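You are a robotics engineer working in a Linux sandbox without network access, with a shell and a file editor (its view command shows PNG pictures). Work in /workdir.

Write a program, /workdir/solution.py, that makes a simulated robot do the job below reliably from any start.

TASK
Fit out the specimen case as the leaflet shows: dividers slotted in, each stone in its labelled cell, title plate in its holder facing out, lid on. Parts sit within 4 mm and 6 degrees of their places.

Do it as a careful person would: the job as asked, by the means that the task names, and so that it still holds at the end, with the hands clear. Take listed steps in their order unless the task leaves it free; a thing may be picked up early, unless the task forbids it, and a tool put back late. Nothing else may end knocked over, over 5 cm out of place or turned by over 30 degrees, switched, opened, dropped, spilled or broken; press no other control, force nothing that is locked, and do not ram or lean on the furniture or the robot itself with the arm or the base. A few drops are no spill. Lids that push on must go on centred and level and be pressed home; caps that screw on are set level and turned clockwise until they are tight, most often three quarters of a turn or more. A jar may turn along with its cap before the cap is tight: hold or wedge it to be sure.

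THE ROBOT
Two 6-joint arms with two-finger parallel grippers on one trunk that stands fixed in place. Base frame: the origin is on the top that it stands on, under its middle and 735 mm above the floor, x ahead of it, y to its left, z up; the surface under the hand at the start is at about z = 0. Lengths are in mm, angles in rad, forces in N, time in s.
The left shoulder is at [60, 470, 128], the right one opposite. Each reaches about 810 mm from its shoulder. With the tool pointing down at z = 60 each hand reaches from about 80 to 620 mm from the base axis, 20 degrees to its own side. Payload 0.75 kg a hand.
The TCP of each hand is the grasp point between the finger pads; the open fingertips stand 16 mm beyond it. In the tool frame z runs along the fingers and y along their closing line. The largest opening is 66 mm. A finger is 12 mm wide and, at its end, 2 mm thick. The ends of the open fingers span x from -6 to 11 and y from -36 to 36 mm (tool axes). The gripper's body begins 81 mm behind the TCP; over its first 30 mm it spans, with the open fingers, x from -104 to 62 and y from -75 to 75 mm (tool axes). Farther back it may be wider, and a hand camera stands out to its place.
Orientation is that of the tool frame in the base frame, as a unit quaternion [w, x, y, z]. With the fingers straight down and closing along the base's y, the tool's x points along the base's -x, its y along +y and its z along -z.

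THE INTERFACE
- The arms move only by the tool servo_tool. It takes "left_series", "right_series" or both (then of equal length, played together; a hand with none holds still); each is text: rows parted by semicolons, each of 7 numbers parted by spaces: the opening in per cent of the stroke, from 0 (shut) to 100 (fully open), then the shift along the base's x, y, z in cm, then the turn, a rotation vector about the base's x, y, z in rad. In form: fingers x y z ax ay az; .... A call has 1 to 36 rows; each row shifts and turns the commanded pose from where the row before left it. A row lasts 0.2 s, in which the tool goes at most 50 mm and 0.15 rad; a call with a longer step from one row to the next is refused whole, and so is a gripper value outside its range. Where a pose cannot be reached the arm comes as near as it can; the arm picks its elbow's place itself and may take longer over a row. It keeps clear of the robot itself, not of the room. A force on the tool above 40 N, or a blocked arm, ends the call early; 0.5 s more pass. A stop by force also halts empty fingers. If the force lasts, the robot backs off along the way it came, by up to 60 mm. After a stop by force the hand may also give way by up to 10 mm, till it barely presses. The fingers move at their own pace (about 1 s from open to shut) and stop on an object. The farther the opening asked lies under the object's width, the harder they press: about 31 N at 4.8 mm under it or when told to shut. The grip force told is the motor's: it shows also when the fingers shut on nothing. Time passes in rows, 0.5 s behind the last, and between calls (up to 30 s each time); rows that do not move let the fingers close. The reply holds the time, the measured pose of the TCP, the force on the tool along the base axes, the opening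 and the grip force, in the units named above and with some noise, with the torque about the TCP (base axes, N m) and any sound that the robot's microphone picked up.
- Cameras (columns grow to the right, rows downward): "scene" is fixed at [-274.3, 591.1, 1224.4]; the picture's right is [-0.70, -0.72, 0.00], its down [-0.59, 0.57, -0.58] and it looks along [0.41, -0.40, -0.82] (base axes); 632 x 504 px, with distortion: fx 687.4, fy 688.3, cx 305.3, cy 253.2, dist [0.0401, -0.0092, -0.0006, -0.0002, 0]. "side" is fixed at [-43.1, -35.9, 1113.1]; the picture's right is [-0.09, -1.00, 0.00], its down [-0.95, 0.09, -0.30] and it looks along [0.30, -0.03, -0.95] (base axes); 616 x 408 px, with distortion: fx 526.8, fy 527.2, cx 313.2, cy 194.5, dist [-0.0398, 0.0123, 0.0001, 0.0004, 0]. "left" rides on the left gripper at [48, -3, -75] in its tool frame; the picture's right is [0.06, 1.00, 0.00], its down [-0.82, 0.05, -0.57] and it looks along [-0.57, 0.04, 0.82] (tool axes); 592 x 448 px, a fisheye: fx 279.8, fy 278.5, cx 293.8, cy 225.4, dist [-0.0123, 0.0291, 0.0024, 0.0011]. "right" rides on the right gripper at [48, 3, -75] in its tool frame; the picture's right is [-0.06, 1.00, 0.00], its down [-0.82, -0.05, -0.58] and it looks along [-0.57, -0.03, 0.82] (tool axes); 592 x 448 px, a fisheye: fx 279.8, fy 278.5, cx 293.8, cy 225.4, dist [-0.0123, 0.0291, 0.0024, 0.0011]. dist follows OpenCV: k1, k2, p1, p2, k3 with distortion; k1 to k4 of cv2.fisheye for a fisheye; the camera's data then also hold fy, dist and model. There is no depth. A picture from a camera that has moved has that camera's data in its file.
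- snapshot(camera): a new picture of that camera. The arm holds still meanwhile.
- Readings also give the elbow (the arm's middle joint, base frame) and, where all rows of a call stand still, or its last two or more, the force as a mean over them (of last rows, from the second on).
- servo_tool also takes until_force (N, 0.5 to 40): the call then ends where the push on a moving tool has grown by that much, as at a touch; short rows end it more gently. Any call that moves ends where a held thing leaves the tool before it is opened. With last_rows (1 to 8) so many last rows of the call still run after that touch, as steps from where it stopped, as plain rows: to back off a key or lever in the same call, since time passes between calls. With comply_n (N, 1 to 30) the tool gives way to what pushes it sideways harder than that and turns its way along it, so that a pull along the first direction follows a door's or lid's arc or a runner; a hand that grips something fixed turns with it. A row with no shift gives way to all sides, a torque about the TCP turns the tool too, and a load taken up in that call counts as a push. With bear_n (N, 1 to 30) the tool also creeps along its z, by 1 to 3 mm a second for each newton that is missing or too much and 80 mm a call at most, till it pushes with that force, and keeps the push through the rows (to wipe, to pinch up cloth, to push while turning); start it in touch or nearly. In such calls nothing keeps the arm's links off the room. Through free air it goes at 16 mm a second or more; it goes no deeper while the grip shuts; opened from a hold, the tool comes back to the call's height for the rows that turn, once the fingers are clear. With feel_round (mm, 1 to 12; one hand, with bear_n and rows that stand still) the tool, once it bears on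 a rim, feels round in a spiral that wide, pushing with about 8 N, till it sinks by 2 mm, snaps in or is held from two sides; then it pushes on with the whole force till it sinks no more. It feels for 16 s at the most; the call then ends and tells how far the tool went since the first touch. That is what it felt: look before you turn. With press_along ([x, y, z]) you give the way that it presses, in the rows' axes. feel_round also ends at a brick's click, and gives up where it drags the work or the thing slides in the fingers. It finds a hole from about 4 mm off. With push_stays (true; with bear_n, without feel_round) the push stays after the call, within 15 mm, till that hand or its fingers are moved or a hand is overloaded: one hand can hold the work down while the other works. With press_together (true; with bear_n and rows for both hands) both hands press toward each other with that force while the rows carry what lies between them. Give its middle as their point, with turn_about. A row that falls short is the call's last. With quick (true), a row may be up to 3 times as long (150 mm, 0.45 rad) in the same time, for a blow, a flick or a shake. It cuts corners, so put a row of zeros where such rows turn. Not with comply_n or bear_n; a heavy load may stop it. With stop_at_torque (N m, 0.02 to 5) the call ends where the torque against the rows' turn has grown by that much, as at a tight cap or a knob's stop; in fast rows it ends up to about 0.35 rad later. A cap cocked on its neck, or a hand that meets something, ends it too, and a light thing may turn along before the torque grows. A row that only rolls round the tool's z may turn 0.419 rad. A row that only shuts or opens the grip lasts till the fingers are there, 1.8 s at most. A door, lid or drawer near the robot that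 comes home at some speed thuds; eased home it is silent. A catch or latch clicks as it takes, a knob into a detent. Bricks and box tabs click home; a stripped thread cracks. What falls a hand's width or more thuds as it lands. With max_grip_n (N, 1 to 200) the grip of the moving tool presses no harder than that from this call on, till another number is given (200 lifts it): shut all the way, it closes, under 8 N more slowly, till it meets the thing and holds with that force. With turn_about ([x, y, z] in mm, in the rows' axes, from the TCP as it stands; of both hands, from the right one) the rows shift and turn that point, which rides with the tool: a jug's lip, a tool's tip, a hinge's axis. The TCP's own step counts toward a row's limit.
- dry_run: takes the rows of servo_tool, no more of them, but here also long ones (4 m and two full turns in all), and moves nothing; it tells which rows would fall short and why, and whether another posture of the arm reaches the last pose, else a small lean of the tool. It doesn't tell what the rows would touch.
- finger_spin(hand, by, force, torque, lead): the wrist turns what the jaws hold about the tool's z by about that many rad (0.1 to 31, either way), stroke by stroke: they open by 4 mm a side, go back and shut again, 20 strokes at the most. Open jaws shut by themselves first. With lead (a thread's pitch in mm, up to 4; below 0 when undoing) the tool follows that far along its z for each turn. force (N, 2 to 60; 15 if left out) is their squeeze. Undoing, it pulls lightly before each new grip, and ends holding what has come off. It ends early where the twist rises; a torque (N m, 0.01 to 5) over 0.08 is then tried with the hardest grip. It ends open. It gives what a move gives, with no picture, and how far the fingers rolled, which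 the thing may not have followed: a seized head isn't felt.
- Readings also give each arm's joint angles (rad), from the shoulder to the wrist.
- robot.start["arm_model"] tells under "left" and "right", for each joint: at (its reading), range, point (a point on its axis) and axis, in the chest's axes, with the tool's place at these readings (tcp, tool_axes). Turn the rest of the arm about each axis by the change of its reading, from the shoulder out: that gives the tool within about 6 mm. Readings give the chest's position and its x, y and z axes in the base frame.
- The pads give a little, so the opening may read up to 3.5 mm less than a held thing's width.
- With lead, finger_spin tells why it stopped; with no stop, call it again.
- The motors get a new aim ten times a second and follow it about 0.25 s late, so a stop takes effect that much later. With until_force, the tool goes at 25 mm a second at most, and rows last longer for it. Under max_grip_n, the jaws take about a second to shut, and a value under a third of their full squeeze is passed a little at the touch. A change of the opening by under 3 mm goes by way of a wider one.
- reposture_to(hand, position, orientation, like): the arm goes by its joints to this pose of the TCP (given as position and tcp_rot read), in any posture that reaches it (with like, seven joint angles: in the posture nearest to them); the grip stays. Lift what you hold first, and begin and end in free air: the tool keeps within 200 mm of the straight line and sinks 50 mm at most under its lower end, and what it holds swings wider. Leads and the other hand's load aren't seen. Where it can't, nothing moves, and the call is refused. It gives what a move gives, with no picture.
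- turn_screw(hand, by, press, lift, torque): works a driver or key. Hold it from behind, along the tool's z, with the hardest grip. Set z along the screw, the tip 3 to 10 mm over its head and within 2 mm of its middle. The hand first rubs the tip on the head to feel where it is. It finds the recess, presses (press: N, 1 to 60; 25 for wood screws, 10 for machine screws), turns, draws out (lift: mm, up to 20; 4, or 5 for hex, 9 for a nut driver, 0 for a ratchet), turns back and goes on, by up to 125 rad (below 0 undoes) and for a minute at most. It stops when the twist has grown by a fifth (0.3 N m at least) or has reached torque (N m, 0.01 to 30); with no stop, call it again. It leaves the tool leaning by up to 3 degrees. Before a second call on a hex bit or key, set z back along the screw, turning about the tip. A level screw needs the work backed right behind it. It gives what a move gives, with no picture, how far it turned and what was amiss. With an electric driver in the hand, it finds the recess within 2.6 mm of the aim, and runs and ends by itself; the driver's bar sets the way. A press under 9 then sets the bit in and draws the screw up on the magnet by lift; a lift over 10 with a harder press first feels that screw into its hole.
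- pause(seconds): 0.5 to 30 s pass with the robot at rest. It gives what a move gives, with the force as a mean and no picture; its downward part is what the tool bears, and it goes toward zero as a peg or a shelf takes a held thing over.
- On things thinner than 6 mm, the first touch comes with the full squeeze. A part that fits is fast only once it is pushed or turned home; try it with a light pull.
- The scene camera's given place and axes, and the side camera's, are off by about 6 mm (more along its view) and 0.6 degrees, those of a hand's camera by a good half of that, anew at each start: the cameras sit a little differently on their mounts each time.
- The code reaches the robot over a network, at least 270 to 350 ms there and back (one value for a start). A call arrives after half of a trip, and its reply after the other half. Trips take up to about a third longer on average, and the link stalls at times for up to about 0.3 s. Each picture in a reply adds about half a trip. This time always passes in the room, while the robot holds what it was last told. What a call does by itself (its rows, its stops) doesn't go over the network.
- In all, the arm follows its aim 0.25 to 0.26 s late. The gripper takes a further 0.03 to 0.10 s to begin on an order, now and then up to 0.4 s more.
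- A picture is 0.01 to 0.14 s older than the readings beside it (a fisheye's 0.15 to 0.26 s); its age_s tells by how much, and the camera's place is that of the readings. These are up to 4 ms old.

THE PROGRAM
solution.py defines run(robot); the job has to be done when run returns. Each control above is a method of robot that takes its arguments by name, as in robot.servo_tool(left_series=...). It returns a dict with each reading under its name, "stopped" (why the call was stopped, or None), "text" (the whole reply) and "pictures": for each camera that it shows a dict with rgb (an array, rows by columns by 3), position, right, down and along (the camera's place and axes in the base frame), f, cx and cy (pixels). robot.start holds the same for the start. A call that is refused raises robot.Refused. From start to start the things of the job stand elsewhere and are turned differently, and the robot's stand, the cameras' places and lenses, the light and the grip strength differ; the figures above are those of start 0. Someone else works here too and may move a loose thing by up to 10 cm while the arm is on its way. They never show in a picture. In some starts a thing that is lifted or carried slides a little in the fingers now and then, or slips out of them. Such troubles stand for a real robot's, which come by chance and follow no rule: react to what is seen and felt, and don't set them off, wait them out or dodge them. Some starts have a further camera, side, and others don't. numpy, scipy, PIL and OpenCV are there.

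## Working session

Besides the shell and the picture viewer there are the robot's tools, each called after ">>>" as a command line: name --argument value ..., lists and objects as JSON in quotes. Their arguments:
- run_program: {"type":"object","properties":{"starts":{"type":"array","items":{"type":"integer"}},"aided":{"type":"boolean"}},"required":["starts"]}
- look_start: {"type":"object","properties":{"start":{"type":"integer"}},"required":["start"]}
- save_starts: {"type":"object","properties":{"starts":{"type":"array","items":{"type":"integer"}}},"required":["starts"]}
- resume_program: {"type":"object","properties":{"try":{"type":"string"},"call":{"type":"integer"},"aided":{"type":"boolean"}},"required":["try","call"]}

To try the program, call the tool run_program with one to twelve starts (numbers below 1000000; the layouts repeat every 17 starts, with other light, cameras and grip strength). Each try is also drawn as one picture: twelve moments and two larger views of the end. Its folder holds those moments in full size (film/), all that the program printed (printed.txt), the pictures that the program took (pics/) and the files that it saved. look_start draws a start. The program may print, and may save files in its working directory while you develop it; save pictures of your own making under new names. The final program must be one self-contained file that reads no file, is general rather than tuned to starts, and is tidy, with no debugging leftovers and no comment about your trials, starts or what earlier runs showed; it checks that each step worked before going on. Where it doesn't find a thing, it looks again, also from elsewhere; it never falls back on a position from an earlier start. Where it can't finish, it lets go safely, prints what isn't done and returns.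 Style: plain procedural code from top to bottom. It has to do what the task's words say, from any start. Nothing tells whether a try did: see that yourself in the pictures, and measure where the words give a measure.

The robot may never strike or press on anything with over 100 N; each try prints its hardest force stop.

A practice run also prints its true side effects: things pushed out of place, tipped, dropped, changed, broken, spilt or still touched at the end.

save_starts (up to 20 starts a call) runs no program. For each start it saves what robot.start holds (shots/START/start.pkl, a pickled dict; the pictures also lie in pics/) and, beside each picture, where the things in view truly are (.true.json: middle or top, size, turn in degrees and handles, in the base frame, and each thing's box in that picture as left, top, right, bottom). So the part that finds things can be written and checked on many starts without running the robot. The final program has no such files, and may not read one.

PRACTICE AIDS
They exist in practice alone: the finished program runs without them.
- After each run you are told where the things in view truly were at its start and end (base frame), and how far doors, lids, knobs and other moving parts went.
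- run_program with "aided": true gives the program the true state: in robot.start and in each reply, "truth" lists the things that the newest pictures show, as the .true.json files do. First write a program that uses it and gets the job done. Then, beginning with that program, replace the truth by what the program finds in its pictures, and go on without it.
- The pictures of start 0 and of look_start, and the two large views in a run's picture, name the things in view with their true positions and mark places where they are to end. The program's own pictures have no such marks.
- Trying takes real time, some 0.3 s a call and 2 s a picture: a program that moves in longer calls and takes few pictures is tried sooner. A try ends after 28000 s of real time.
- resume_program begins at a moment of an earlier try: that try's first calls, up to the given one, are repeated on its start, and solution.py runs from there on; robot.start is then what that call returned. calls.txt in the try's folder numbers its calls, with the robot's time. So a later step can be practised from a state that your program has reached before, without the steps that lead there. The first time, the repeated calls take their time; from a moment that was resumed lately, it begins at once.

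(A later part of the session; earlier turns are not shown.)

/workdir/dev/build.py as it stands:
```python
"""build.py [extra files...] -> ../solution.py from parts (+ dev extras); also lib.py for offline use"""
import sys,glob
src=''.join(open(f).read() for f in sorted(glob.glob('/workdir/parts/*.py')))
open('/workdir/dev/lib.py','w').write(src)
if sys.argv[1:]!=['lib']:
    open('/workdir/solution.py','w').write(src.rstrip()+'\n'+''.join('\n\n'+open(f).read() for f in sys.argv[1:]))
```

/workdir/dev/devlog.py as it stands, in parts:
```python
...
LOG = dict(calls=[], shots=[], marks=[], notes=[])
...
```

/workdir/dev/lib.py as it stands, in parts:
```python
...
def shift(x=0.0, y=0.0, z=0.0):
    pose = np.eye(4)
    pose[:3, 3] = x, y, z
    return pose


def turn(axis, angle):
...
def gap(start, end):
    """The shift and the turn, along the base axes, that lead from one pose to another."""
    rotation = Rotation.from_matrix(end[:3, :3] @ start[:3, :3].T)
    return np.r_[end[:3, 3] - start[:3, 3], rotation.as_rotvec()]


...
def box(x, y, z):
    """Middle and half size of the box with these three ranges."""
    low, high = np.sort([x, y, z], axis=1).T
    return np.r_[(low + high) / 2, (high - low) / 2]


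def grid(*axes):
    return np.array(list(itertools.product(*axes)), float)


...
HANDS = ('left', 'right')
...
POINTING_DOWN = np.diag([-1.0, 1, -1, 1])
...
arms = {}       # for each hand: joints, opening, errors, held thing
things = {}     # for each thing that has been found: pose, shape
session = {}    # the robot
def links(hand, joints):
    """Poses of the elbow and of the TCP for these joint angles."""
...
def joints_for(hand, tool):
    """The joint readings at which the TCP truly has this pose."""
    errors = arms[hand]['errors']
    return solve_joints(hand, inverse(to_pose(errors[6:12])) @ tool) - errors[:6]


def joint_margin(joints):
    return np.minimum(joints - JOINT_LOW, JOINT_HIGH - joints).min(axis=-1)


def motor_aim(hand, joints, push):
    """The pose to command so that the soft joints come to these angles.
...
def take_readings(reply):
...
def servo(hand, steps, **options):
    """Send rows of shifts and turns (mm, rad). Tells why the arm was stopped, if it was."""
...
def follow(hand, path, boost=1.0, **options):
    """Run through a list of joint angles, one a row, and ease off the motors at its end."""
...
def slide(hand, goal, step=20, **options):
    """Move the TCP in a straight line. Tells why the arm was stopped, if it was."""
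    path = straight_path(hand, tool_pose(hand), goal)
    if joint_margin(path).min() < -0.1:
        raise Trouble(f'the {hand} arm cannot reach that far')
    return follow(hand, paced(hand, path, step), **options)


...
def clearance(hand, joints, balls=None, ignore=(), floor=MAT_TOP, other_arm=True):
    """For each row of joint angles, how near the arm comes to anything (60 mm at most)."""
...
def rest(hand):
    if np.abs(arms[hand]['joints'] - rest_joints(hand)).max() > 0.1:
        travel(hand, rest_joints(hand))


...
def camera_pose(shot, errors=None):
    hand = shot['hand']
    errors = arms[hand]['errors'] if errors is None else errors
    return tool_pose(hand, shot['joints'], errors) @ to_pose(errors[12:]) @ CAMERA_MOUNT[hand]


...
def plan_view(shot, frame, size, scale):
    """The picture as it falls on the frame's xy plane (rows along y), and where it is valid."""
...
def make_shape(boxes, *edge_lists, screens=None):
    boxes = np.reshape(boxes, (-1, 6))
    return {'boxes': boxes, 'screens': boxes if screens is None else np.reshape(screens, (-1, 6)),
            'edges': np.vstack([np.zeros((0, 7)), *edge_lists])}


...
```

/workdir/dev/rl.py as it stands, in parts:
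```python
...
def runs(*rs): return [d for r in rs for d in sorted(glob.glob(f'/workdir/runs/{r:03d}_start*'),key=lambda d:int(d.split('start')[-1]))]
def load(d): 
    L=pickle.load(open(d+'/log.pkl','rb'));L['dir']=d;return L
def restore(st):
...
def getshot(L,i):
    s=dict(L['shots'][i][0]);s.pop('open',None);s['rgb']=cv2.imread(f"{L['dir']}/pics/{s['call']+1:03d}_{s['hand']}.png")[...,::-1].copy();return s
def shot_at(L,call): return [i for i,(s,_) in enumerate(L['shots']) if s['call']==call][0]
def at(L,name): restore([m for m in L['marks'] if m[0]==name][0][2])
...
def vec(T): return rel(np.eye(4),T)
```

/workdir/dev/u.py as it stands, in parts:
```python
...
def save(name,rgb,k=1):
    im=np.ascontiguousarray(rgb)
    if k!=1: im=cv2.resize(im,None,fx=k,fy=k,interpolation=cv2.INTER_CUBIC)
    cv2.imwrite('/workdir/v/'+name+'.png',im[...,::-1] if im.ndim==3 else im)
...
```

>>> run_program --starts '[0,1,2,3,4,5,6,7,8]' --aided true

```text
start 0: the program ran to its end; ended at 214 s after 88 calls; force stops 0; side effects: none; picture: runs/007_start0/film.png
truly, at the start (base frame, mm): specimen case middle [397.0, 0.0, 35.0], turned -90.0 degrees; short divider middle [520.0, -300.0, 22.0], turned -90.0 degrees; short divider middle [480.0, -300.0, 22.0], turned -90.0 degrees; short divider middle [440.0, -300.0, 22.0], turned -90.0 degrees; long divider middle [250.0, 295.0, 22.0], turned -90.0 degrees; long divider middle [305.0, 295.0, 22.0], turned -90.0 degrees; amethyst cluster middle [227.0, -268.0, 23.0], turned -27.0 degrees; pyrite cube middle [429.0, -516.0, 13.0], turned -108.0 degrees; malachite pebble middle [393.0, -181.0, 20.0], turned 89.0 degrees; quartz crystal middle [171.0, -3.0, 10.0], turned -170.0 degrees; jasper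 pebble middle [296.0, -396.0, 21.0], turned -148.0 degrees; fossil ammonite middle [242.0, -517.0, 8.0], turned -178.0 degrees; sodalite stone middle [378.0, -260.0, 22.0], turned -168.0 degrees; sulphur lump middle [235.0, 1.0, 22.0], turned -3.0 degrees; obsidian stone middle [130.0, -205.0, 11.0], turned -28.0 degrees; rose quartz middle [115.0, -344.0, 13.0], turned 49.0 degrees
truly, at the end (base frame, mm): specimen case middle [397.0, 0.0, 35.0], turned -90.0 degrees; short divider middle [520.0, -300.0, 22.0], turned -90.0 degrees; short divider middle [480.0, -300.0, 22.0], turned -90.0 degrees; short divider middle [440.0, -300.0, 22.0], turned -90.0 degrees; long divider middle [250.0, 295.0, 22.0], turned -90.0 degrees; long divider middle [305.0, 295.0, 22.0], turned -90.0 degrees; amethyst cluster middle [227.0, -268.0, 23.0], turned -27.0 degrees; pyrite cube middle [429.0, -516.0, 13.0], turned -108.0 degrees; malachite pebble middle [393.0, -181.0, 20.0], turned 89.0 degrees; quartz crystal middle [171.0, -3.0, 10.0], turned -170.0 degrees; jasper pebble middle [296.0, -396.0, 21.0], turned -148.0 degrees; fossil ammonite middle [242.0, -517.0, 8.0], turned -178.0 degrees; sodalite stone middle [378.0, -260.0, 22.0], turned -168.0 degrees; sulphur lump middle [235.0, 1.0, 22.0], turned -3.0 degrees; obsidian stone middle [130.0, -205.0, 11.0], turned -28.0 degrees; rose quartz middle [115.0, -344.0, 13.0], turned 49.0 degrees
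== [34] survey  (cpu 1)
calibration [10, 10] 0.15802265256877543
== [70] calibrated  (cpu 7)
== [88] end  (cpu 7)

start 1: the program ran to its end; ended at 223 s after 89 calls; force stops 0; side effects: none; picture: runs/007_start1/film.png
truly, at the start (base frame, mm): specimen case middle [397.0, 50.0, 35.0], turned -90.0 degrees; short divider middle [520.0, -250.0, 22.0], turned -90.0 degrees; short divider middle [480.0, -250.0, 22.0], turned -90.0 degrees; short divider middle [440.0, -250.0, 22.0], turned -90.0 degrees; long divider middle [250.0, 345.0, 22.0], turned -90.0 degrees; long divider middle [305.0, 345.0, 22.0], turned -90.0 degrees; amethyst cluster middle [573.0, -294.0, 14.0], turned 139.0 degrees; pyrite cube middle [306.0, -255.0, 22.0], turned -120.0 degrees; malachite pebble middle [179.0, 126.0, 10.0], turned 82.0 degrees; quartz crystal middle [263.0, -443.0, 10.0], turned 85.0 degrees; jasper pebble middle [364.0, -307.0, 21.0], turned -89.0 degrees; fossil ammonite middle [147.0, -172.0, 8.0], turned 36.0 degrees; sodalite stone middle [378.0, -210.0, 22.0], turned -168.0 degrees; sulphur lump middle [275.0, -121.0, 22.0], turned -79.0 degrees; obsidian stone middle [280.0, -200.0, 20.0], turned -75.0 degrees; rose quartz middle [90.0, -306.0, 13.0], turned -56.0 degrees
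truly, at the end (base frame, mm): specimen case middle [397.0, 50.0, 35.0], turned -90.0 degrees; short divider middle [520.0, -250.0, 22.0], turned -90.0 degrees; short divider middle [480.0, -250.0, 22.0], turned -90.0 degrees; short divider middle [440.0, -250.0, 22.0], turned -90.0 degrees; long divider middle [250.0, 345.0, 22.0], turned -90.0 degrees; long divider middle [305.0, 345.0, 22.0], turned -90.0 degrees; amethyst cluster middle [573.0, -294.0, 14.0], turned 139.0 degrees; pyrite cube middle [306.0, -255.0, 22.0], turned -120.0 degrees; malachite pebble middle [179.0, 126.0, 10.0], turned 82.0 degrees; quartz crystal middle [263.0, -443.0, 10.0], turned 85.0 degrees; jasper pebble middle [364.0, -307.0, 21.0], turned -89.0 degrees; fossil ammonite middle [147.0, -172.0, 8.0], turned 36.0 degrees; sodalite stone middle [378.0, -210.0, 22.0], turned -168.0 degrees; sulphur lump middle [275.0, -121.0, 22.0], turned -79.0 degrees; obsidian stone middle [280.0, -200.0, 20.0], turned -75.0 degrees; rose quartz middle [90.0, -306.0, 13.0], turned -56.0 degrees
== [34] survey  (cpu 1)
calibration [10, 10] 0.16967295764753781
== [70] calibrated  (cpu 6)
== [89] end  (cpu 6)

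start 2: the program ran to its end; ended at 192 s after 77 calls; force stops 0; side effects: none; picture: runs/007_start2/film.png
truly, at the start (base frame, mm): specimen case middle [397.0, 50.0, 35.0], turned -90.0 degrees; short divider middle [520.0, -250.0, 22.0], turned -90.0 degrees; short divider middle [480.0, -250.0, 22.0], turned -90.0 degrees; short divider middle [440.0, -250.0, 22.0], turned -90.0 degrees; long divider middle [250.0, 345.0, 22.0], turned -90.0 degrees; long divider middle [305.0, 345.0, 22.0], turned -90.0 degrees; amethyst cluster middle [408.0, -428.0, 14.0], turned 49.0 degrees; pyrite cube middle [348.0, -481.0, 13.0], turned -102.0 degrees; malachite pebble middle [624.0, -264.0, 11.0], turned -7.0 degrees; quartz crystal middle [337.0, -278.0, 19.0], turned -93.0 degrees; jasper pebble middle [478.0, -384.0, 21.0], turned -157.0 degrees; fossil ammonite middle [247.0, 178.0, 17.0], turned 97.0 degrees; sodalite stone middle [378.0, -210.0, 22.0], turned -168.0 degrees; sulphur lump middle [233.0, -441.0, 13.0], turned 22.0 degrees; obsidian stone middle [144.0, -53.0, 11.0], turned -156.0 degrees; rose quartz middle [164.0, -369.0, 13.0], turned -42.0 degrees
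truly, at the end (base frame, mm): specimen case middle [397.0, 50.0, 35.0], turned -90.0 degrees; short divider middle [520.0, -250.0, 22.0], turned -90.0 degrees; short divider middle [480.0, -250.0, 22.0], turned -90.0 degrees; short divider middle [440.0, -250.0, 22.0], turned -90.0 degrees; long divider middle [250.0, 345.0, 22.0], turned -90.0 degrees; long divider middle [305.0, 345.0, 22.0], turned -90.0 degrees; amethyst cluster middle [408.0, -428.0, 14.0], turned 49.0 degrees; pyrite cube middle [348.0, -481.0, 13.0], turned -102.0 degrees; malachite pebble middle [624.0, -264.0, 11.0], turned -7.0 degrees; quartz crystal middle [337.0, -278.0, 19.0], turned -93.0 degrees; jasper pebble middle [478.0, -384.0, 21.0], turned -157.0 degrees; fossil ammonite middle [247.0, 178.0, 17.0], turned 97.0 degrees; sodalite stone middle [378.0, -210.0, 22.0], turned -168.0 degrees; sulphur lump middle [233.0, -441.0, 13.0], turned 22.0 degrees; obsidian stone middle [144.0, -53.0, 11.0], turned -156.0 degrees; rose quartz middle [164.0, -369.0, 13.0], turned -42.0 degrees
== [34] survey  (cpu 1)
calibration [10, 10] 0.09978172718385644
== [70] calibrated  (cpu 6)
Traceback (most recent call last):
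  File "solution.py", line 839, in run
    try: _run(_Proxy(robot))
         ~~~~^^^^^^^^^^^^^^^
  File "solution.py", line 802, in run
    travel(hand, joints_for(hand, T)); E=[e(T)]
    ~~~~~~^^^^^^^^^^^^^^^^^^^^^^^^^^^
  File "solution.py", line 370, in travel
    raise Trouble(f'the {hand} arm has no free way')
<run_path>.Trouble: the right arm has no free way

== [77] end  (cpu 7)

start 3: the program ran to its end; ended at 217 s after 88 calls; force stops 0; side effects: none; picture: runs/007_start3/film.png
truly, at the start (base frame, mm): specimen case middle [402.0, -115.0, 35.0], turned -4.0 degrees; short divider middle [520.0, -350.0, 22.0], turned -90.0 degrees; short divider middle [480.0, -350.0, 22.0], turned -90.0 degrees; short divider middle [440.0, -350.0, 22.0], turned -90.0 degrees; long divider middle [250.0, 245.0, 22.0], turned -90.0 degrees; long divider middle [305.0, 245.0, 22.0], turned -90.0 degrees; amethyst cluster middle [179.0, -185.0, 14.0], turned -31.0 degrees; pyrite cube middle [207.0, -448.0, 17.0], turned -119.0 degrees; malachite pebble middle [150.0, -114.0, 11.0], turned -108.0 degrees; quartz crystal middle [164.0, 49.0, 10.0], turned -40.0 degrees; jasper pebble middle [389.0, -412.0, 21.0], turned -149.0 degrees; fossil ammonite middle [214.0, -380.0, 15.0], turned -111.0 degrees; sodalite stone middle [159.0, -334.0, 13.0], turned -92.0 degrees; sulphur lump middle [579.0, -376.0, 13.0], turned -62.0 degrees; obsidian stone middle [366.0, -539.0, 11.0], turned 165.0 degrees; rose quartz middle [392.0, -266.0, 22.0], turned 72.0 degrees
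truly, at the end (base frame, mm): specimen case middle [402.0, -115.0, 35.0], turned -4.0 degrees; short divider middle [520.0, -350.0, 22.0], turned -90.0 degrees; short divider middle [480.0, -350.0, 22.0], turned -90.0 degrees; short divider middle [440.0, -350.0, 22.0], turned -90.0 degrees; long divider middle [250.0, 245.0, 22.0], turned -90.0 degrees; long divider middle [305.0, 245.0, 22.0], turned -90.0 degrees; amethyst cluster middle [179.0, -185.0, 14.0], turned -31.0 degrees; pyrite cube middle [207.0, -448.0, 17.0], turned -119.0 degrees; malachite pebble middle [150.0, -114.0, 11.0], turned -108.0 degrees; quartz crystal middle [164.0, 49.0, 10.0], turned -40.0 degrees; jasper pebble middle [389.0, -412.0, 21.0], turned -149.0 degrees; fossil ammonite middle [214.0, -380.0, 15.0], turned -111.0 degrees; sodalite stone middle [159.0, -334.0, 13.0], turned -92.0 degrees; sulphur lump middle [579.0, -376.0, 13.0], turned -62.0 degrees; obsidian stone middle [366.0, -539.0, 11.0], turned 165.0 degrees; rose quartz middle [392.0, -266.0, 22.0], turned 72.0 degrees
== [34] survey  (cpu 1)
calibration [9, 10] 0.13184040449449386
== [70] calibrated  (cpu 7)
== [88] end  (cpu 7)

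start 4: the program ran to its end; ended at 211 s after 88 calls; force stops 0; side effects: none; picture: runs/007_start4/film.png
truly, at the start (base frame, mm): specimen case middle [397.0, 50.0, 35.0], turned -90.0 degrees; short divider middle [520.0, -250.0, 22.0], turned -90.0 degrees; short divider middle [480.0, -250.0, 22.0], turned -90.0 degrees; short divider middle [440.0, -250.0, 22.0], turned -90.0 degrees; long divider middle [250.0, 345.0, 22.0], turned -90.0 degrees; long divider middle [305.0, 345.0, 22.0], turned -90.0 degrees; amethyst cluster middle [633.0, -200.0, 14.0], turned 72.0 degrees; pyrite cube middle [128.0, -193.0, 13.0], turned 16.0 degrees; malachite pebble middle [681.0, -307.0, 11.0], turned -127.0 degrees; quartz crystal middle [130.0, -118.0, 10.0], turned -122.0 degrees; jasper pebble middle [388.0, -300.0, 21.0], turned -34.0 degrees; fossil ammonite middle [289.0, -134.0, 17.0], turned 26.0 degrees; sodalite stone middle [378.0, -210.0, 22.0], turned -168.0 degrees; sulphur lump middle [244.0, 75.0, 22.0], turned -91.0 degrees; obsidian stone middle [637.0, -251.0, 11.0], turned 2.0 degrees; rose quartz middle [390.0, -469.0, 13.0], turned -140.0 degrees
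truly, at the end (base frame, mm): specimen case middle [397.0, 50.0, 35.0], turned -90.0 degrees; short divider middle [520.0, -250.0, 22.0], turned -90.0 degrees; short divider middle [480.0, -250.0, 22.0], turned -90.0 degrees; short divider middle [440.0, -250.0, 22.0], turned -90.0 degrees; long divider middle [250.0, 345.0, 22.0], turned -90.0 degrees; long divider middle [305.0, 345.0, 22.0], turned -90.0 degrees; amethyst cluster middle [633.0, -200.0, 14.0], turned 72.0 degrees; pyrite cube middle [128.0, -193.0, 13.0], turned 16.0 degrees; malachite pebble middle [681.0, -307.0, 11.0], turned -127.0 degrees; quartz crystal middle [130.0, -118.0, 10.0], turned -122.0 degrees; jasper pebble middle [388.0, -300.0, 21.0], turned -34.0 degrees; fossil ammonite middle [289.0, -134.0, 17.0], turned 26.0 degrees; sodalite stone middle [378.0, -210.0, 22.0], turned -168.0 degrees; sulphur lump middle [244.0, 75.0, 22.0], turned -91.0 degrees; obsidian stone middle [637.0, -251.0, 11.0], turned 2.0 degrees; rose quartz middle [390.0, -469.0, 13.0], turned -140.0 degrees
== [34] survey  (cpu 1)
calibration [10, 10] 0.12059261776696284
== [70] calibrated  (cpu 6)
== [88] end  (cpu 6)

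start 5: the program ran to its end; ended at 215 s after 88 calls; force stops 0; side effects: none; picture: runs/007_start5/film.png
truly, at the start (base frame, mm): specimen case middle [397.0, 50.0, 35.0], turned -90.0 degrees; short divider middle [520.0, -250.0, 22.0], turned -90.0 degrees; short divider middle [480.0, -250.0, 22.0], turned -90.0 degrees; short divider middle [440.0, -250.0, 22.0], turned -90.0 degrees; long divider middle [250.0, 345.0, 22.0], turned -90.0 degrees; long divider middle [305.0, 345.0, 22.0], turned -90.0 degrees; amethyst cluster middle [575.0, -239.0, 14.0], turned -102.0 degrees; pyrite cube middle [170.0, -68.0, 13.0], turned 124.0 degrees; malachite pebble middle [78.0, -311.0, 11.0], turned 97.0 degrees; quartz crystal middle [254.0, -332.0, 19.0], turned 162.0 degrees; jasper pebble middle [340.0, -461.0, 12.0], turned -114.0 degrees; fossil ammonite middle [170.0, 204.0, 8.0], turned -80.0 degrees; sodalite stone middle [40.0, -216.0, 13.0], turned 100.0 degrees; sulphur lump middle [354.0, -146.0, 22.0], turned -169.0 degrees; obsidian stone middle [417.0, -445.0, 11.0], turned 75.0 degrees; rose quartz middle [146.0, -188.0, 13.0], turned -146.0 degrees
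truly, at the end (base frame, mm): specimen case middle [397.0, 50.0, 35.0], turned -90.0 degrees; short divider middle [520.0, -250.0, 22.0], turned -90.0 degrees; short divider middle [480.0, -250.0, 22.0], turned -90.0 degrees; short divider middle [440.0, -250.0, 22.0], turned -90.0 degrees; long divider middle [250.0, 345.0, 22.0], turned -90.0 degrees; long divider middle [305.0, 345.0, 22.0], turned -90.0 degrees; amethyst cluster middle [575.0, -239.0, 14.0], turned -102.0 degrees; pyrite cube middle [170.0, -68.0, 13.0], turned 124.0 degrees; malachite pebble middle [78.0, -311.0, 11.0], turned 97.0 degrees; quartz crystal middle [254.0, -332.0, 19.0], turned 162.0 degrees; jasper pebble middle [340.0, -461.0, 12.0], turned -114.0 degrees; fossil ammonite middle [170.0, 204.0, 8.0], turned -80.0 degrees; sodalite stone middle [40.0, -216.0, 13.0], turned 100.0 degrees; sulphur lump middle [354.0, -146.0, 22.0], turned -169.0 degrees; obsidian stone middle [417.0, -445.0, 11.0], turned 75.0 degrees; rose quartz middle [146.0, -188.0, 13.0], turned -146.0 degrees
== [34] survey  (cpu 1)
calibration [10, 10] 0.1848278414323743
== [70] calibrated  (cpu 6)
== [88] end  (cpu 7)

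start 6: the program ran to its end; ended at 216 s after 88 calls; force stops 0; side effects: none; picture: runs/007_start6/film.png
truly, at the start (base frame, mm): specimen case middle [353.0, 90.0, 35.0], turned -5.0 degrees; short divider middle [470.0, -250.0, 22.0], turned -90.0 degrees; short divider middle [430.0, -250.0, 22.0], turned -90.0 degrees; short divider middle [390.0, -250.0, 22.0], turned -90.0 degrees; long divider middle [200.0, 345.0, 22.0], turned -90.0 degrees; long divider middle [255.0, 345.0, 22.0], turned -90.0 degrees; amethyst cluster middle [256.0, -66.0, 23.0], turned -161.0 degrees; pyrite cube middle [324.0, -144.0, 22.0], turned 43.0 degrees; malachite pebble middle [105.0, 65.0, 11.0], turned -10.0 degrees; quartz crystal middle [265.0, -437.0, 10.0], turned 156.0 degrees; jasper pebble middle [404.0, -92.0, 21.0], turned -1.0 degrees; fossil ammonite middle [195.0, -206.0, 17.0], turned 122.0 degrees; sodalite stone middle [328.0, -210.0, 22.0], turned -168.0 degrees; sulphur lump middle [66.0, 159.0, 13.0], turned -162.0 degrees; obsidian stone middle [175.0, 43.0, 20.0], turned -22.0 degrees; rose quartz middle [127.0, -325.0, 13.0], turned 151.0 degrees
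truly, at the end (base frame, mm): specimen case middle [353.0, 90.0, 35.0], turned -5.0 degrees; short divider middle [470.0, -250.0, 22.0], turned -90.0 degrees; short divider middle [430.0, -250.0, 22.0], turned -90.0 degrees; short divider middle [390.0, -250.0, 22.0], turned -90.0 degrees; long divider middle [200.0, 345.0, 22.0], turned -90.0 degrees; long divider middle [255.0, 345.0, 22.0], turned -90.0 degrees; amethyst cluster middle [256.0, -66.0, 23.0], turned -161.0 degrees; pyrite cube middle [324.0, -144.0, 22.0], turned 43.0 degrees; malachite pebble middle [105.0, 65.0, 11.0], turned -10.0 degrees; quartz crystal middle [265.0, -437.0, 10.0], turned 156.0 degrees; jasper pebble middle [404.0, -92.0, 21.0], turned -1.0 degrees; fossil ammonite middle [195.0, -206.0, 17.0], turned 122.0 degrees; sodalite stone middle [328.0, -210.0, 22.0], turned -168.0 degrees; sulphur lump middle [66.0, 159.0, 13.0], turned -162.0 degrees; obsidian stone middle [175.0, 43.0, 20.0], turned -22.0 degrees; rose quartz middle [127.0, -325.0, 13.0], turned 151.0 degrees
== [34] survey  (cpu 1)
calibration [10, 9] 0.15861484469604742
== [70] calibrated  (cpu 6)
== [88] end  (cpu 7)

start 7: the program ran to its end; ended at 219 s after 88 calls; force stops 0; side effects: none; picture: runs/007_start7/film.png
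truly, at the start (base frame, mm): specimen case middle [397.0, 50.0, 35.0], turned -90.0 degrees; short divider middle [520.0, -250.0, 22.0], turned -90.0 degrees; short divider middle [480.0, -250.0, 22.0], turned -90.0 degrees; short divider middle [440.0, -250.0, 22.0], turned -90.0 degrees; long divider middle [250.0, 345.0, 22.0], turned -90.0 degrees; long divider middle [305.0, 345.0, 22.0], turned -90.0 degrees; amethyst cluster middle [385.0, -352.0, 23.0], turned -45.0 degrees; pyrite cube middle [195.0, -357.0, 12.0], turned -78.0 degrees; malachite pebble middle [591.0, -234.0, 11.0], turned -146.0 degrees; quartz crystal middle [201.0, -54.0, 10.0], turned 107.0 degrees; jasper pebble middle [364.0, -275.0, 21.0], turned 128.0 degrees; fossil ammonite middle [350.0, -143.0, 17.0], turned 144.0 degrees; sodalite stone middle [169.0, 12.0, 13.0], turned -153.0 degrees; sulphur lump middle [266.0, -335.0, 22.0], turned -154.0 degrees; obsidian stone middle [341.0, -463.0, 11.0], turned 111.0 degrees; rose quartz middle [411.0, -468.0, 13.0], turned -151.0 degrees
truly, at the end (base frame, mm): specimen case middle [397.0, 50.0, 35.0], turned -90.0 degrees; short divider middle [520.0, -250.0, 22.0], turned -90.0 degrees; short divider middle [480.0, -250.0, 22.0], turned -90.0 degrees; short divider middle [440.0, -250.0, 22.0], turned -90.0 degrees; long divider middle [250.0, 345.0, 22.0], turned -90.0 degrees; long divider middle [305.0, 345.0, 22.0], turned -90.0 degrees; amethyst cluster middle [385.0, -352.0, 23.0], turned -45.0 degrees; pyrite cube middle [195.0, -357.0, 12.0], turned -78.0 degrees; malachite pebble middle [591.0, -234.0, 11.0], turned -146.0 degrees; quartz crystal middle [201.0, -54.0, 10.0], turned 107.0 degrees; jasper pebble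 middle [364.0, -275.0, 21.0], turned 128.0 degrees; fossil ammonite middle [350.0, -143.0, 17.0], turned 144.0 degrees; sodalite stone middle [169.0, 12.0, 13.0], turned -153.0 degrees; sulphur lump middle [266.0, -335.0, 22.0], turned -154.0 degrees; obsidian stone middle [341.0, -463.0, 11.0], turned 111.0 degrees; rose quartz middle [411.0, -468.0, 13.0], turned -151.0 degrees
== [34] survey  (cpu 1)
calibration [10, 10] 0.24389641677765855
== [70] calibrated  (cpu 7)
== [88] end  (cpu 7)

start 8: the program ran to its end; ended at 216 s after 88 calls; force stops 0; side effects: none; picture: runs/007_start8/film.png
truly, at the start (base frame, mm): specimen case middle [397.0, -50.0, 35.0], turned -90.0 degrees; short divider middle [520.0, -350.0, 22.0], turned -90.0 degrees; short divider middle [480.0, -350.0, 22.0], turned -90.0 degrees; short divider middle [440.0, -350.0, 22.0], turned -90.0 degrees; long divider middle [250.0, 245.0, 22.0], turned -90.0 degrees; long divider middle [305.0, 245.0, 22.0], turned -90.0 degrees; amethyst cluster middle [137.0, -112.0, 14.0], turned -102.0 degrees; pyrite cube middle [446.0, -228.0, 22.0], turned -86.0 degrees; malachite pebble middle [100.0, -282.0, 11.0], turned -83.0 degrees; quartz crystal middle [207.0, -271.0, 10.0], turned -95.0 degrees; jasper pebble middle [231.0, -547.0, 12.0], turned -37.0 degrees; fossil ammonite middle [161.0, -187.0, 8.0], turned -60.0 degrees; sodalite stone middle [378.0, -310.0, 22.0], turned -168.0 degrees; sulphur lump middle [248.0, -11.0, 22.0], turned -172.0 degrees; obsidian stone middle [399.0, -378.0, 20.0], turned 32.0 degrees; rose quartz middle [676.0, -310.0, 13.0], turned 4.0 degrees
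truly, at the end (base frame, mm): specimen case middle [397.0, -50.0, 35.0], turned -90.0 degrees; short divider middle [520.0, -350.0, 22.0], turned -90.0 degrees; short divider middle [480.0, -350.0, 22.0], turned -90.0 degrees; short divider middle [440.0, -350.0, 22.0], turned -90.0 degrees; long divider middle [250.0, 245.0, 22.0], turned -90.0 degrees; long divider middle [305.0, 245.0, 22.0], turned -90.0 degrees; amethyst cluster middle [137.0, -112.0, 14.0], turned -102.0 degrees; pyrite cube middle [446.0, -228.0, 22.0], turned -86.0 degrees; malachite pebble middle [100.0, -282.0, 11.0], turned -83.0 degrees; quartz crystal middle [207.0, -271.0, 10.0], turned -95.0 degrees; jasper pebble middle [231.0, -547.0, 12.0], turned -37.0 degrees; fossil ammonite middle [161.0, -187.0, 8.0], turned -60.0 degrees; sodalite stone middle [378.0, -310.0, 22.0], turned -168.0 degrees; sulphur lump middle [248.0, -11.0, 22.0], turned -172.0 degrees; obsidian stone middle [399.0, -378.0, 20.0], turned 32.0 degrees; rose quartz middle [676.0, -310.0, 13.0], turned 4.0 degrees
== [34] survey  (cpu 1)
calibration [10, 10] 0.14438631198398277
== [70] calibrated  (cpu 6)
== [88] end  (cpu 6)
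```

```bash
cd /workdir
cd dev; python - <<'EOF'
s=open('rl.py').read()
s=s.replace("""cv2.imread(f"{L['dir']}/pics/{s['call']+1:03d}_{s['hand']}.png")""","""cv2.imread(L['files'][i])""")
s=s.replace("L['dir']=d;return L","L['dir']=d;L['files']=sorted((f for f in glob.glob(d+'/pics/*t.png') if not os.path.basename(f).startswith('000_')),key=lambda f:int(os.path.basename(f).split('_')[0]));assert len(L['files'])>=len(L['shots']);return L")
open('rl.py','w').write(s)
EOF
cat > r4.py <<'EOF'
from rl import *
N=[]
for d in runs(7):
    L=load(d);at(L,'calibrated');N+=L['notes'];print(len(L['files']),len(L['shots']),vec(session['card']))
N=np.array(N);print(np.sqrt((N**2).mean(0)));print(np.abs(N).max(0));print(N.mean(0));print(N[:2])
def mosaic(shots,z,s=1.):
    acc=0;w=0
    for x in shots:
        im,v=plan_view(x,shift(350,0,z)@turn('z',-np.pi/2)@turn('x',np.pi),(1300,800),s)
        eye=camera_pose(x)[:3,3];yy,xx=np.mgrid[:im.shape[0],:im.shape[1]]*s
        dd=np.hypot(750-yy-eye[0],650-xx-eye[1]);k=v*np.exp(-dd/25.);acc=acc+im*k[...,None];w=w+k
    return (255*(acc/(w[...,None]+1e-30)/255)**.75).astype(np.uint8)
L=load(runs(7)[4]);at(L,'calibrated');S=[getshot(L,i) for i in range(16)]
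u.save('a',mosaic(S,15));u.save('b',u.grid([x['rgb'] for x in S[8:]],4),.8)
EOF
python r4.py
```

```text
32 32 [400.26  -2.02  19.4    0.     0.    -0.14]
32 32 [395.06  50.82  19.4    0.     0.     0.25]
32 32 [399.9   48.59  19.4    0.     0.    -0.05]
32 32 [ 406.76 -115.74   19.4     0.      0.     86.45]
32 32 [397.35  49.04  19.4    0.     0.    -0.29]
32 32 [399.34  50.1   19.4    0.     0.    -0.05]
32 32 [348.34  89.74  19.4    0.     0.    85.53]
32 32 [394.71  51.18  19.4    0.     0.     0.25]
32 32 [391.64 -47.67  19.4    0.     0.     0.04]
[[0.87 1.15 0.92 3.65 3.41 3.7 ]
 [0.61 1.   0.93 3.4  3.   2.55]
 [0.79 0.97 0.86 3.35 3.07 3.23]
 [0.73 1.   0.76 3.81 2.66 3.89]
 [0.83 1.31 1.29 3.25 3.61 3.16]
 [0.71 0.88 0.64 3.22 3.14 3.33]]
[[ 2.24  3.22  1.78  7.26  6.78  7.14]
 [ 1.27  2.49  2.91  7.86  7.44  7.5 ]
 [ 2.23  1.77  2.38  6.54  5.56  7.64]
 [ 2.    2.15  2.58 11.69  5.95  7.7 ]
 [ 1.5   3.81  2.37  6.75 10.28  8.43]
 [ 1.88  2.14  1.42  8.89  8.17  9.69]]
[[ 0.07 -0.21 -0.15  0.82 -0.15  0.01]
 [-0.13  0.03  0.18  0.22 -0.6  -0.02]
 [-0.13  0.13 -0.23  0.63  1.23  0.98]
 [ 0.06 -0.22 -0.1  -0.99 -0.15 -2.04]
 [ 0.43  0.44  0.08  0.93 -1.65  0.73]
 [-0.1  -0.27  0.05 -0.55  0.54 -0.36]]
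[[[-0.21 -1.01 -0.75 -0.07  1.46 -5.56]
  [-0.11 -0.4  -0.06 -0.71  1.17 -1.95]
  [ 0.09  0.1   0.35 -0.12 -1.08  0.51]
  [ 0.08  0.1   0.35  0.34 -3.02  2.21]
  [ 0.3   0.99 -1.89 -2.14  2.07  2.22]
  [-0.32  0.1   1.02  4.45 -1.53 -1.14]]

 [[-0.18  2.42  0.48  2.25 -3.66 -1.24]
  [-0.67 -0.99 -0.33 -1.72  1.3   0.6 ]
  [-0.57 -1.09 -0.42 -1.72  1.3   0.6 ]
  [-0.67 -1.1  -0.43 -2.39  3.39  0.05]
  [ 0.96  0.43  0.95  1.62 -4.01  2.26]
  [ 0.27  0.33  0.65  2.52  0.43  0.66]]]
```

```bash
cd /workdir/dev; cat > r5.py <<'EOF'
from rl import *
def jac(h,q):
    T=links(h,q)[1];return np.array([gap(T,links(h,q+1e-5*d)[1])/1e-5 for d in np.eye(6)]).T
R=[]
for d in runs(7):
    L=load(d);at(L,'calibrated')
    if len(L['notes'])<3: continue
    C=L['calls'][-18:]
    for k in range(3):
        Q=[];F=[]
        for c in C[6*k:6*k+6]:
            take_readings(c[2]);Q.append(arms['right']['joints']);F.append(np.r_[np.array(c[2].get('right_mean force',c[2]['right_wrist_force']))*1e-3,c[2]['right_wrist_torque']])
        J=jac('right',Q[0]);e=np.linalg.solve(J,(L['notes'][k]*[1,1,1,1e-3,1e-3,1e-3]).T).T*1e3
        R.append(e)
        if len(R)<5:
            for i in range(4): print(e[i].round(1),(J.T@F[i]).round(2))
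            print()
R=np.array(R);print(np.sqrt((R**2).mean(0)))
for j in range(6):
    a=R[:,:3,j].ravel();b=R[:,1:4,j].ravel();mv=(a-b)*np.sign(a);o=np.argsort(abs(a))
    print(j,[(round(float(abs(a[s]).mean()),1),round(float(mv[s].mean()),1),round(float(mv[s].std()),1)) for s in np.array_split(o,6)])
EOF
python r5.py
```

```text
[-0.5 -1.6  4.5 -0.7 -1.7  5.8] [ 0.2  -0.09 -0.96  0.01 -0.47  0.02]
[-0.3 -0.5  0.6  0.3  1.2  1.5] [ 0.03  0.06 -1.34 -0.12 -0.84 -0.11]
[ 0.3 -0.2 -0.8 -1.1  0.6  0.1] [-0.36  0.18 -0.88 -0.23 -0.58 -0.12]
[ 0.8 -0.9  0.6 -2.6 -1.4 -0.4] [ 0.42  0.67 -0.06  0.2  -0.36  0.07]

[ 5.2  2.4 -4.4 -2.8 -1.8  7.5] [-0.46  1.38  2.37 -0.12  0.94 -0.  ]
[-0.4 -2.2  3.8  0.   0.4 -1. ] [-0.08  0.52  0.88 -0.01  0.32 -0.04]
[-0.8 -2.1  4.1  0.1  0.1 -1.4] [-0.31  0.15 -0.77 -0.13 -0.48 -0.03]
[-1.1 -1.2  2.6  1.3  2.6 -1.7] [ 0.01  0.25 -1.89 -0.03 -1.29 -0.06]

[-1.7  1.3 -0.6 -0.6 -1.7  0.7] [-0.05  0.34 -0.29 -0.02 -0.35 -0.04]
[ 0.3  0.9  0.9 -1.2 -0.9  0.2] [ 0.21  0.58  0.98  0.04  0.3  -0.13]
[ 0.7  0.8 -2.2  6.6 -1.9  1.1] [-0.2   0.83  0.8  -0.08  0.21 -0.06]
[ 0.2  1.4  2.  -3.8 -0.9 -5.4] [-0.06 -0.14 -0.27 -0.05 -0.08  0.07]

[ -3.8  -8.9  11.    0.3 -11.6   0.9] [-0.07  0.25 -0.98 -0.19 -0.8  -0.02]
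[-2.  -1.8  5.3 -0.8 -2.7  1.3] [ 0.54  0.12 -1.37  0.17 -1.   -0.07]
[ 3.4 -0.6  0.2 -0.5  1.5  0.5] [ 0.13  0.13 -2.07  0.01 -1.52 -0.01]
[ 0.4 -0.6 -0.   1.   1.3 -2.7] [ 0.04 -0.04 -1.96 -0.11 -1.35 -0.06]

[[3.26 4.6  6.5  3.99 5.35 6.33]
 [3.07 2.89 4.83 2.58 5.14 4.65]
 [2.96 2.04 3.11 3.51 4.07 3.94]
 [2.22 1.85 2.8  3.67 3.97 4.95]
 [2.36 3.89 4.62 3.26 4.43 3.3 ]
 [1.79 2.5  2.72 3.13 2.65 4.22]]
0 [(0.3, 0.5, 1.6), (0.6, 0.5, 0.7), (1.3, 0.7, 1.8), (2.2, 3.5, 2.3), (3.2, 3.6, 3.6), (6.1, 6.8, 5.0)]
1 [(0.4, 0.0, 0.9), (0.9, 0.3, 0.7), (1.7, 0.6, 1.1), (2.4, 1.9, 2.2), (3.7, 5.2, 3.1), (6.4, 6.4, 3.5)]
2 [(0.6, 0.8, 1.2), (1.7, 1.8, 3.1), (2.6, 2.9, 3.3), (3.7, 5.0, 2.8), (4.7, 5.1, 5.9), (9.5, 10.8, 6.1)]
3 [(0.2, 0.1, 2.2), (0.8, 0.5, 2.1), (1.5, 1.1, 2.4), (2.5, 4.1, 2.5), (3.8, 6.2, 4.2), (6.6, 8.3, 4.3)]
4 [(0.6, 1.9, 3.0), (1.5, 1.4, 3.9), (2.3, 2.3, 3.0), (3.4, 4.9, 3.6), (4.9, 10.2, 4.8), (9.7, 12.4, 3.4)]
5 [(0.4, 1.0, 2.6), (1.1, 2.3, 2.6), (1.9, 4.0, 3.1), (3.4, 6.2, 5.9), (5.5, 7.3, 4.4), (9.9, 11.6, 6.9)]
```

View /workdir/v/a.png

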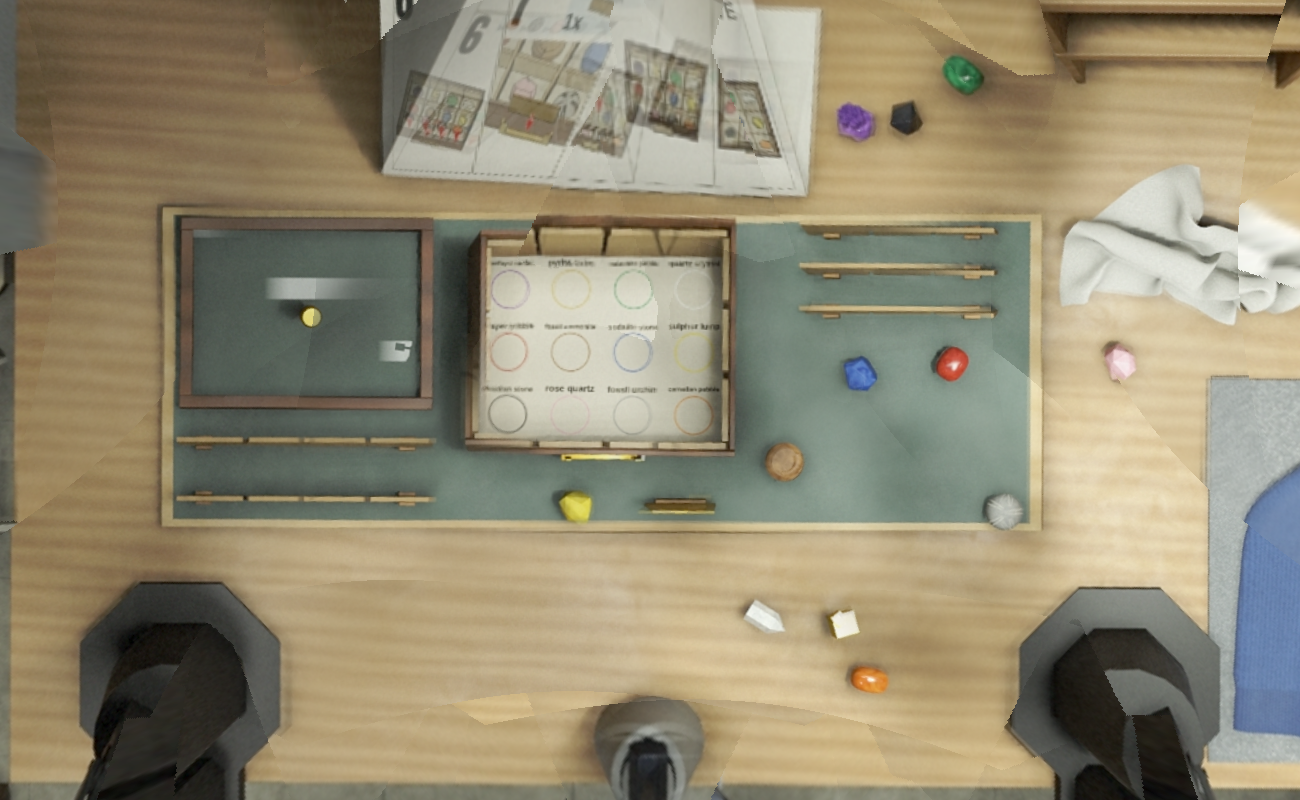

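```bash
cd /workdir/dev; cat > x2.py <<'EOF'
def run(robot):
    session['robot'] = robot
    for hand in HANDS: arms[hand] = dict(errors=np.zeros(18), held=None, opening=66)
    take_readings(robot.start)
    things['leaflet'] = dict(pose=np.eye(4), shape=make_shape([box((495,700),(-260,260),(0,310))], screens=[]))
    things['low'] = dict(pose=np.eye(4), shape=make_shape([box((200,700),(-600,600),(0,45))], screens=[]))
    rng = np.random.default_rng(int(robot.start['left_position'][0]*10))
    hand = 'right'; rest('left')
    def seq(aims): servo(hand, [gap(a, b) for a, b in zip(aims, aims[1:])])
    for k in range(24):
        while True:
            T = shift(rng.uniform(280,420), rng.uniform(-150,50), 130) @ turn('z', rng.uniform(-1,1.5)) @ turn('y', rng.uniform(-.5,.2)) @ POINTING_DOWN
            if joint_margin(joints_for(hand,T))>.05 and clearance(hand,joints_for(hand,T))[0]>20: break
        G = joints_for(hand, T); mode = k % 8
        e = lambda: (G - arms[hand]['joints']) * 1e3
        slide(hand, T, 35); E = [e()]
        A = lambda q, s: motor_aim(hand, q, s)
        lean = np.zeros(6)
        for i in range(4):
            q = arms[hand]['joints']; d = G - q; s = np.tanh(d / .001)
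            if mode == 0: follow(hand, [G], boost=.5)
            if mode == 1: follow(hand, [G], boost=.25)
            if mode == 2: seq([A(q, 0)] + [A(G, 0)] * 3)
            if mode == 3:
                s = np.sign(d) * (abs(d) > .0015) * .7; seq([A(q, lean)] + [A(q + d * .7, s)] * 2); lean = s
            if mode == 4: seq([A(q, 0)] + [A(G, x) for x in (1.8, 1.8, -1.5, -1.5, 1.2, 1.2, -1, -1, .8, .8, 0)])
            if mode == 5:
                U = joints_for(hand, shift(z=12) @ T); follow(hand, [U, U, (U + G) / 2, G])
            if mode == 6:
                U = G - .02 * np.array([1, 1, -1, 1, 1, 1]); follow(hand, [U, U, (U + G) / 2, G])
            if mode == 7:
                s = np.clip(d / .004, -1, 1) * .7; seq([A(q, 0)] + [A(q + d * .8, s)] * 3 + [A(q + d * .8, 0)])
            E.append(e())
        LOG['notes'].append((mode, G, np.array(E)))
EOF
python build.py x2.py devlog.py
```

```text
(no output)
```

>>> run_program --starts '[1,2,4]' --aided true

```text
start 1: the program ran to its end; ended at 270 s after 121 calls; force stops 0; side effects: none; picture: runs/008_start1/film.png
truly, at the start (base frame, mm): specimen case middle [397.0, 50.0, 35.0], turned -90.0 degrees; short divider middle [520.0, -250.0, 22.0], turned -90.0 degrees; short divider middle [480.0, -250.0, 22.0], turned -90.0 degrees; short divider middle [440.0, -250.0, 22.0], turned -90.0 degrees; long divider middle [250.0, 345.0, 22.0], turned -90.0 degrees; long divider middle [305.0, 345.0, 22.0], turned -90.0 degrees; amethyst cluster middle [573.0, -294.0, 14.0], turned 139.0 degrees; pyrite cube middle [306.0, -255.0, 22.0], turned -120.0 degrees; malachite pebble middle [179.0, 126.0, 10.0], turned 82.0 degrees; quartz crystal middle [263.0, -443.0,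 10.0], turned 85.0 degrees; jasper pebble middle [364.0, -307.0, 21.0], turned -89.0 degrees; fossil ammonite middle [147.0, -172.0, 8.0], turned 36.0 degrees; sodalite stone middle [378.0, -210.0, 22.0], turned -168.0 degrees; sulphur lump middle [275.0, -121.0, 22.0], turned -79.0 degrees; obsidian stone middle [280.0, -200.0, 20.0], turned -75.0 degrees; rose quartz middle [90.0, -306.0, 13.0], turned -56.0 degrees
truly, at the end (base frame, mm): specimen case middle [397.0, 50.0, 35.0], turned -90.0 degrees; short divider middle [520.0, -250.0, 22.0], turned -90.0 degrees; short divider middle [480.0, -250.0, 22.0], turned -90.0 degrees; short divider middle [440.0, -250.0, 22.0], turned -90.0 degrees; long divider middle [250.0, 345.0, 22.0], turned -90.0 degrees; long divider middle [305.0, 345.0, 22.0], turned -90.0 degrees; amethyst cluster middle [573.0, -294.0, 14.0], turned 139.0 degrees; pyrite cube middle [306.0, -255.0, 22.0], turned -120.0 degrees; malachite pebble middle [179.0, 126.0, 10.0], turned 82.0 degrees; quartz crystal middle [263.0, -443.0, 10.0], turned 85.0 degrees; jasper pebble middle [364.0, -307.0, 21.0], turned -89.0 degrees; fossil ammonite middle [147.0, -172.0, 8.0], turned 36.0 degrees; sodalite stone middle [378.0, -210.0, 22.0], turned -168.0 degrees; sulphur lump middle [275.0, -121.0, 22.0], turned -79.0 degrees; obsidian stone middle [280.0, -200.0, 20.0], turned -75.0 degrees; rose quartz middle [90.0, -306.0, 13.0], turned -56.0 degrees
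== [121] end  (cpu 1)

start 2: the program ran to its end; ended at 273 s after 121 calls; force stops 0; side effects: none; picture: runs/008_start2/film.png
truly, at the start (base frame, mm): specimen case middle [397.0, 50.0, 35.0], turned -90.0 degrees; short divider middle [520.0, -250.0, 22.0], turned -90.0 degrees; short divider middle [480.0, -250.0, 22.0], turned -90.0 degrees; short divider middle [440.0, -250.0, 22.0], turned -90.0 degrees; long divider middle [250.0, 345.0, 22.0], turned -90.0 degrees; long divider middle [305.0, 345.0, 22.0], turned -90.0 degrees; amethyst cluster middle [408.0, -428.0, 14.0], turned 49.0 degrees; pyrite cube middle [348.0, -481.0, 13.0], turned -102.0 degrees; malachite pebble middle [624.0, -264.0, 11.0], turned -7.0 degrees; quartz crystal middle [337.0, -278.0, 19.0], turned -93.0 degrees; jasper pebble middle [478.0, -384.0, 21.0], turned -157.0 degrees; fossil ammonite middle [247.0, 178.0, 17.0], turned 97.0 degrees; sodalite stone middle [378.0, -210.0, 22.0], turned -168.0 degrees; sulphur lump middle [233.0, -441.0, 13.0], turned 22.0 degrees; obsidian stone middle [144.0, -53.0, 11.0], turned -156.0 degrees; rose quartz middle [164.0, -369.0, 13.0], turned -42.0 degrees
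truly, at the end (base frame, mm): specimen case middle [397.0, 50.0, 35.0], turned -90.0 degrees; short divider middle [520.0, -250.0, 22.0], turned -90.0 degrees; short divider middle [480.0, -250.0, 22.0], turned -90.0 degrees; short divider middle [440.0, -250.0, 22.0], turned -90.0 degrees; long divider middle [250.0, 345.0, 22.0], turned -90.0 degrees; long divider middle [305.0, 345.0, 22.0], turned -90.0 degrees; amethyst cluster middle [408.0, -428.0, 14.0], turned 49.0 degrees; pyrite cube middle [348.0, -481.0, 13.0], turned -102.0 degrees; malachite pebble middle [624.0, -264.0, 11.0], turned -7.0 degrees; quartz crystal middle [337.0, -278.0, 19.0], turned -93.0 degrees; jasper pebble middle [478.0, -384.0, 21.0], turned -157.0 degrees; fossil ammonite middle [247.0, 178.0, 17.0], turned 97.0 degrees; sodalite stone middle [378.0, -210.0, 22.0], turned -168.0 degrees; sulphur lump middle [233.0, -441.0, 13.0], turned 22.0 degrees; obsidian stone middle [144.0, -53.0, 11.0], turned -156.0 degrees; rose quartz middle [164.0, -369.0, 13.0], turned -42.0 degrees
== [121] end  (cpu 1)

start 4: the program ran to its end; ended at 265 s after 121 calls; force stops 0; side effects: none; picture: runs/008_start4/film.png
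truly, at the start (base frame, mm): specimen case middle [397.0, 50.0, 35.0], turned -90.0 degrees; short divider middle [520.0, -250.0, 22.0], turned -90.0 degrees; short divider middle [480.0, -250.0, 22.0], turned -90.0 degrees; short divider middle [440.0, -250.0, 22.0], turned -90.0 degrees; long divider middle [250.0, 345.0, 22.0], turned -90.0 degrees; long divider middle [305.0, 345.0, 22.0], turned -90.0 degrees; amethyst cluster middle [633.0, -200.0, 14.0], turned 72.0 degrees; pyrite cube middle [128.0, -193.0, 13.0], turned 16.0 degrees; malachite pebble middle [681.0, -307.0, 11.0], turned -127.0 degrees; quartz crystal middle [130.0, -118.0, 10.0], turned -122.0 degrees; jasper pebble middle [388.0, -300.0, 21.0], turned -34.0 degrees; fossil ammonite middle [289.0, -134.0, 17.0], turned 26.0 degrees; sodalite stone middle [378.0, -210.0, 22.0], turned -168.0 degrees; sulphur lump middle [244.0, 75.0, 22.0], turned -91.0 degrees; obsidian stone middle [637.0, -251.0, 11.0], turned 2.0 degrees; rose quartz middle [390.0, -469.0, 13.0], turned -140.0 degrees
truly, at the end (base frame, mm): specimen case middle [433.0, 8.0, 35.0], turned -91.0 degrees; short divider middle [520.0, -250.0, 22.0], turned -90.0 degrees; short divider middle [480.0, -250.0, 22.0], turned -90.0 degrees; short divider middle [440.0, -250.0, 22.0], turned -90.0 degrees; long divider middle [250.0, 345.0, 22.0], turned -90.0 degrees; long divider middle [305.0, 345.0, 22.0], turned -90.0 degrees; amethyst cluster middle [633.0, -200.0, 14.0], turned 72.0 degrees; pyrite cube middle [128.0, -193.0, 13.0], turned 16.0 degrees; malachite pebble middle [681.0, -307.0, 11.0], turned -127.0 degrees; quartz crystal middle [130.0, -118.0, 10.0], turned -122.0 degrees; jasper pebble middle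 [388.0, -300.0, 21.0], turned -34.0 degrees; fossil ammonite middle [289.0, -134.0, 17.0], turned 26.0 degrees; sodalite stone middle [378.0, -210.0, 22.0], turned -168.0 degrees; sulphur lump middle [244.0, 75.0, 22.0], turned -91.0 degrees; obsidian stone middle [637.0, -251.0, 11.0], turned 2.0 degrees; rose quartz middle [390.0, -469.0, 13.0], turned -140.0 degrees
== [121] end  (cpu 1)
```

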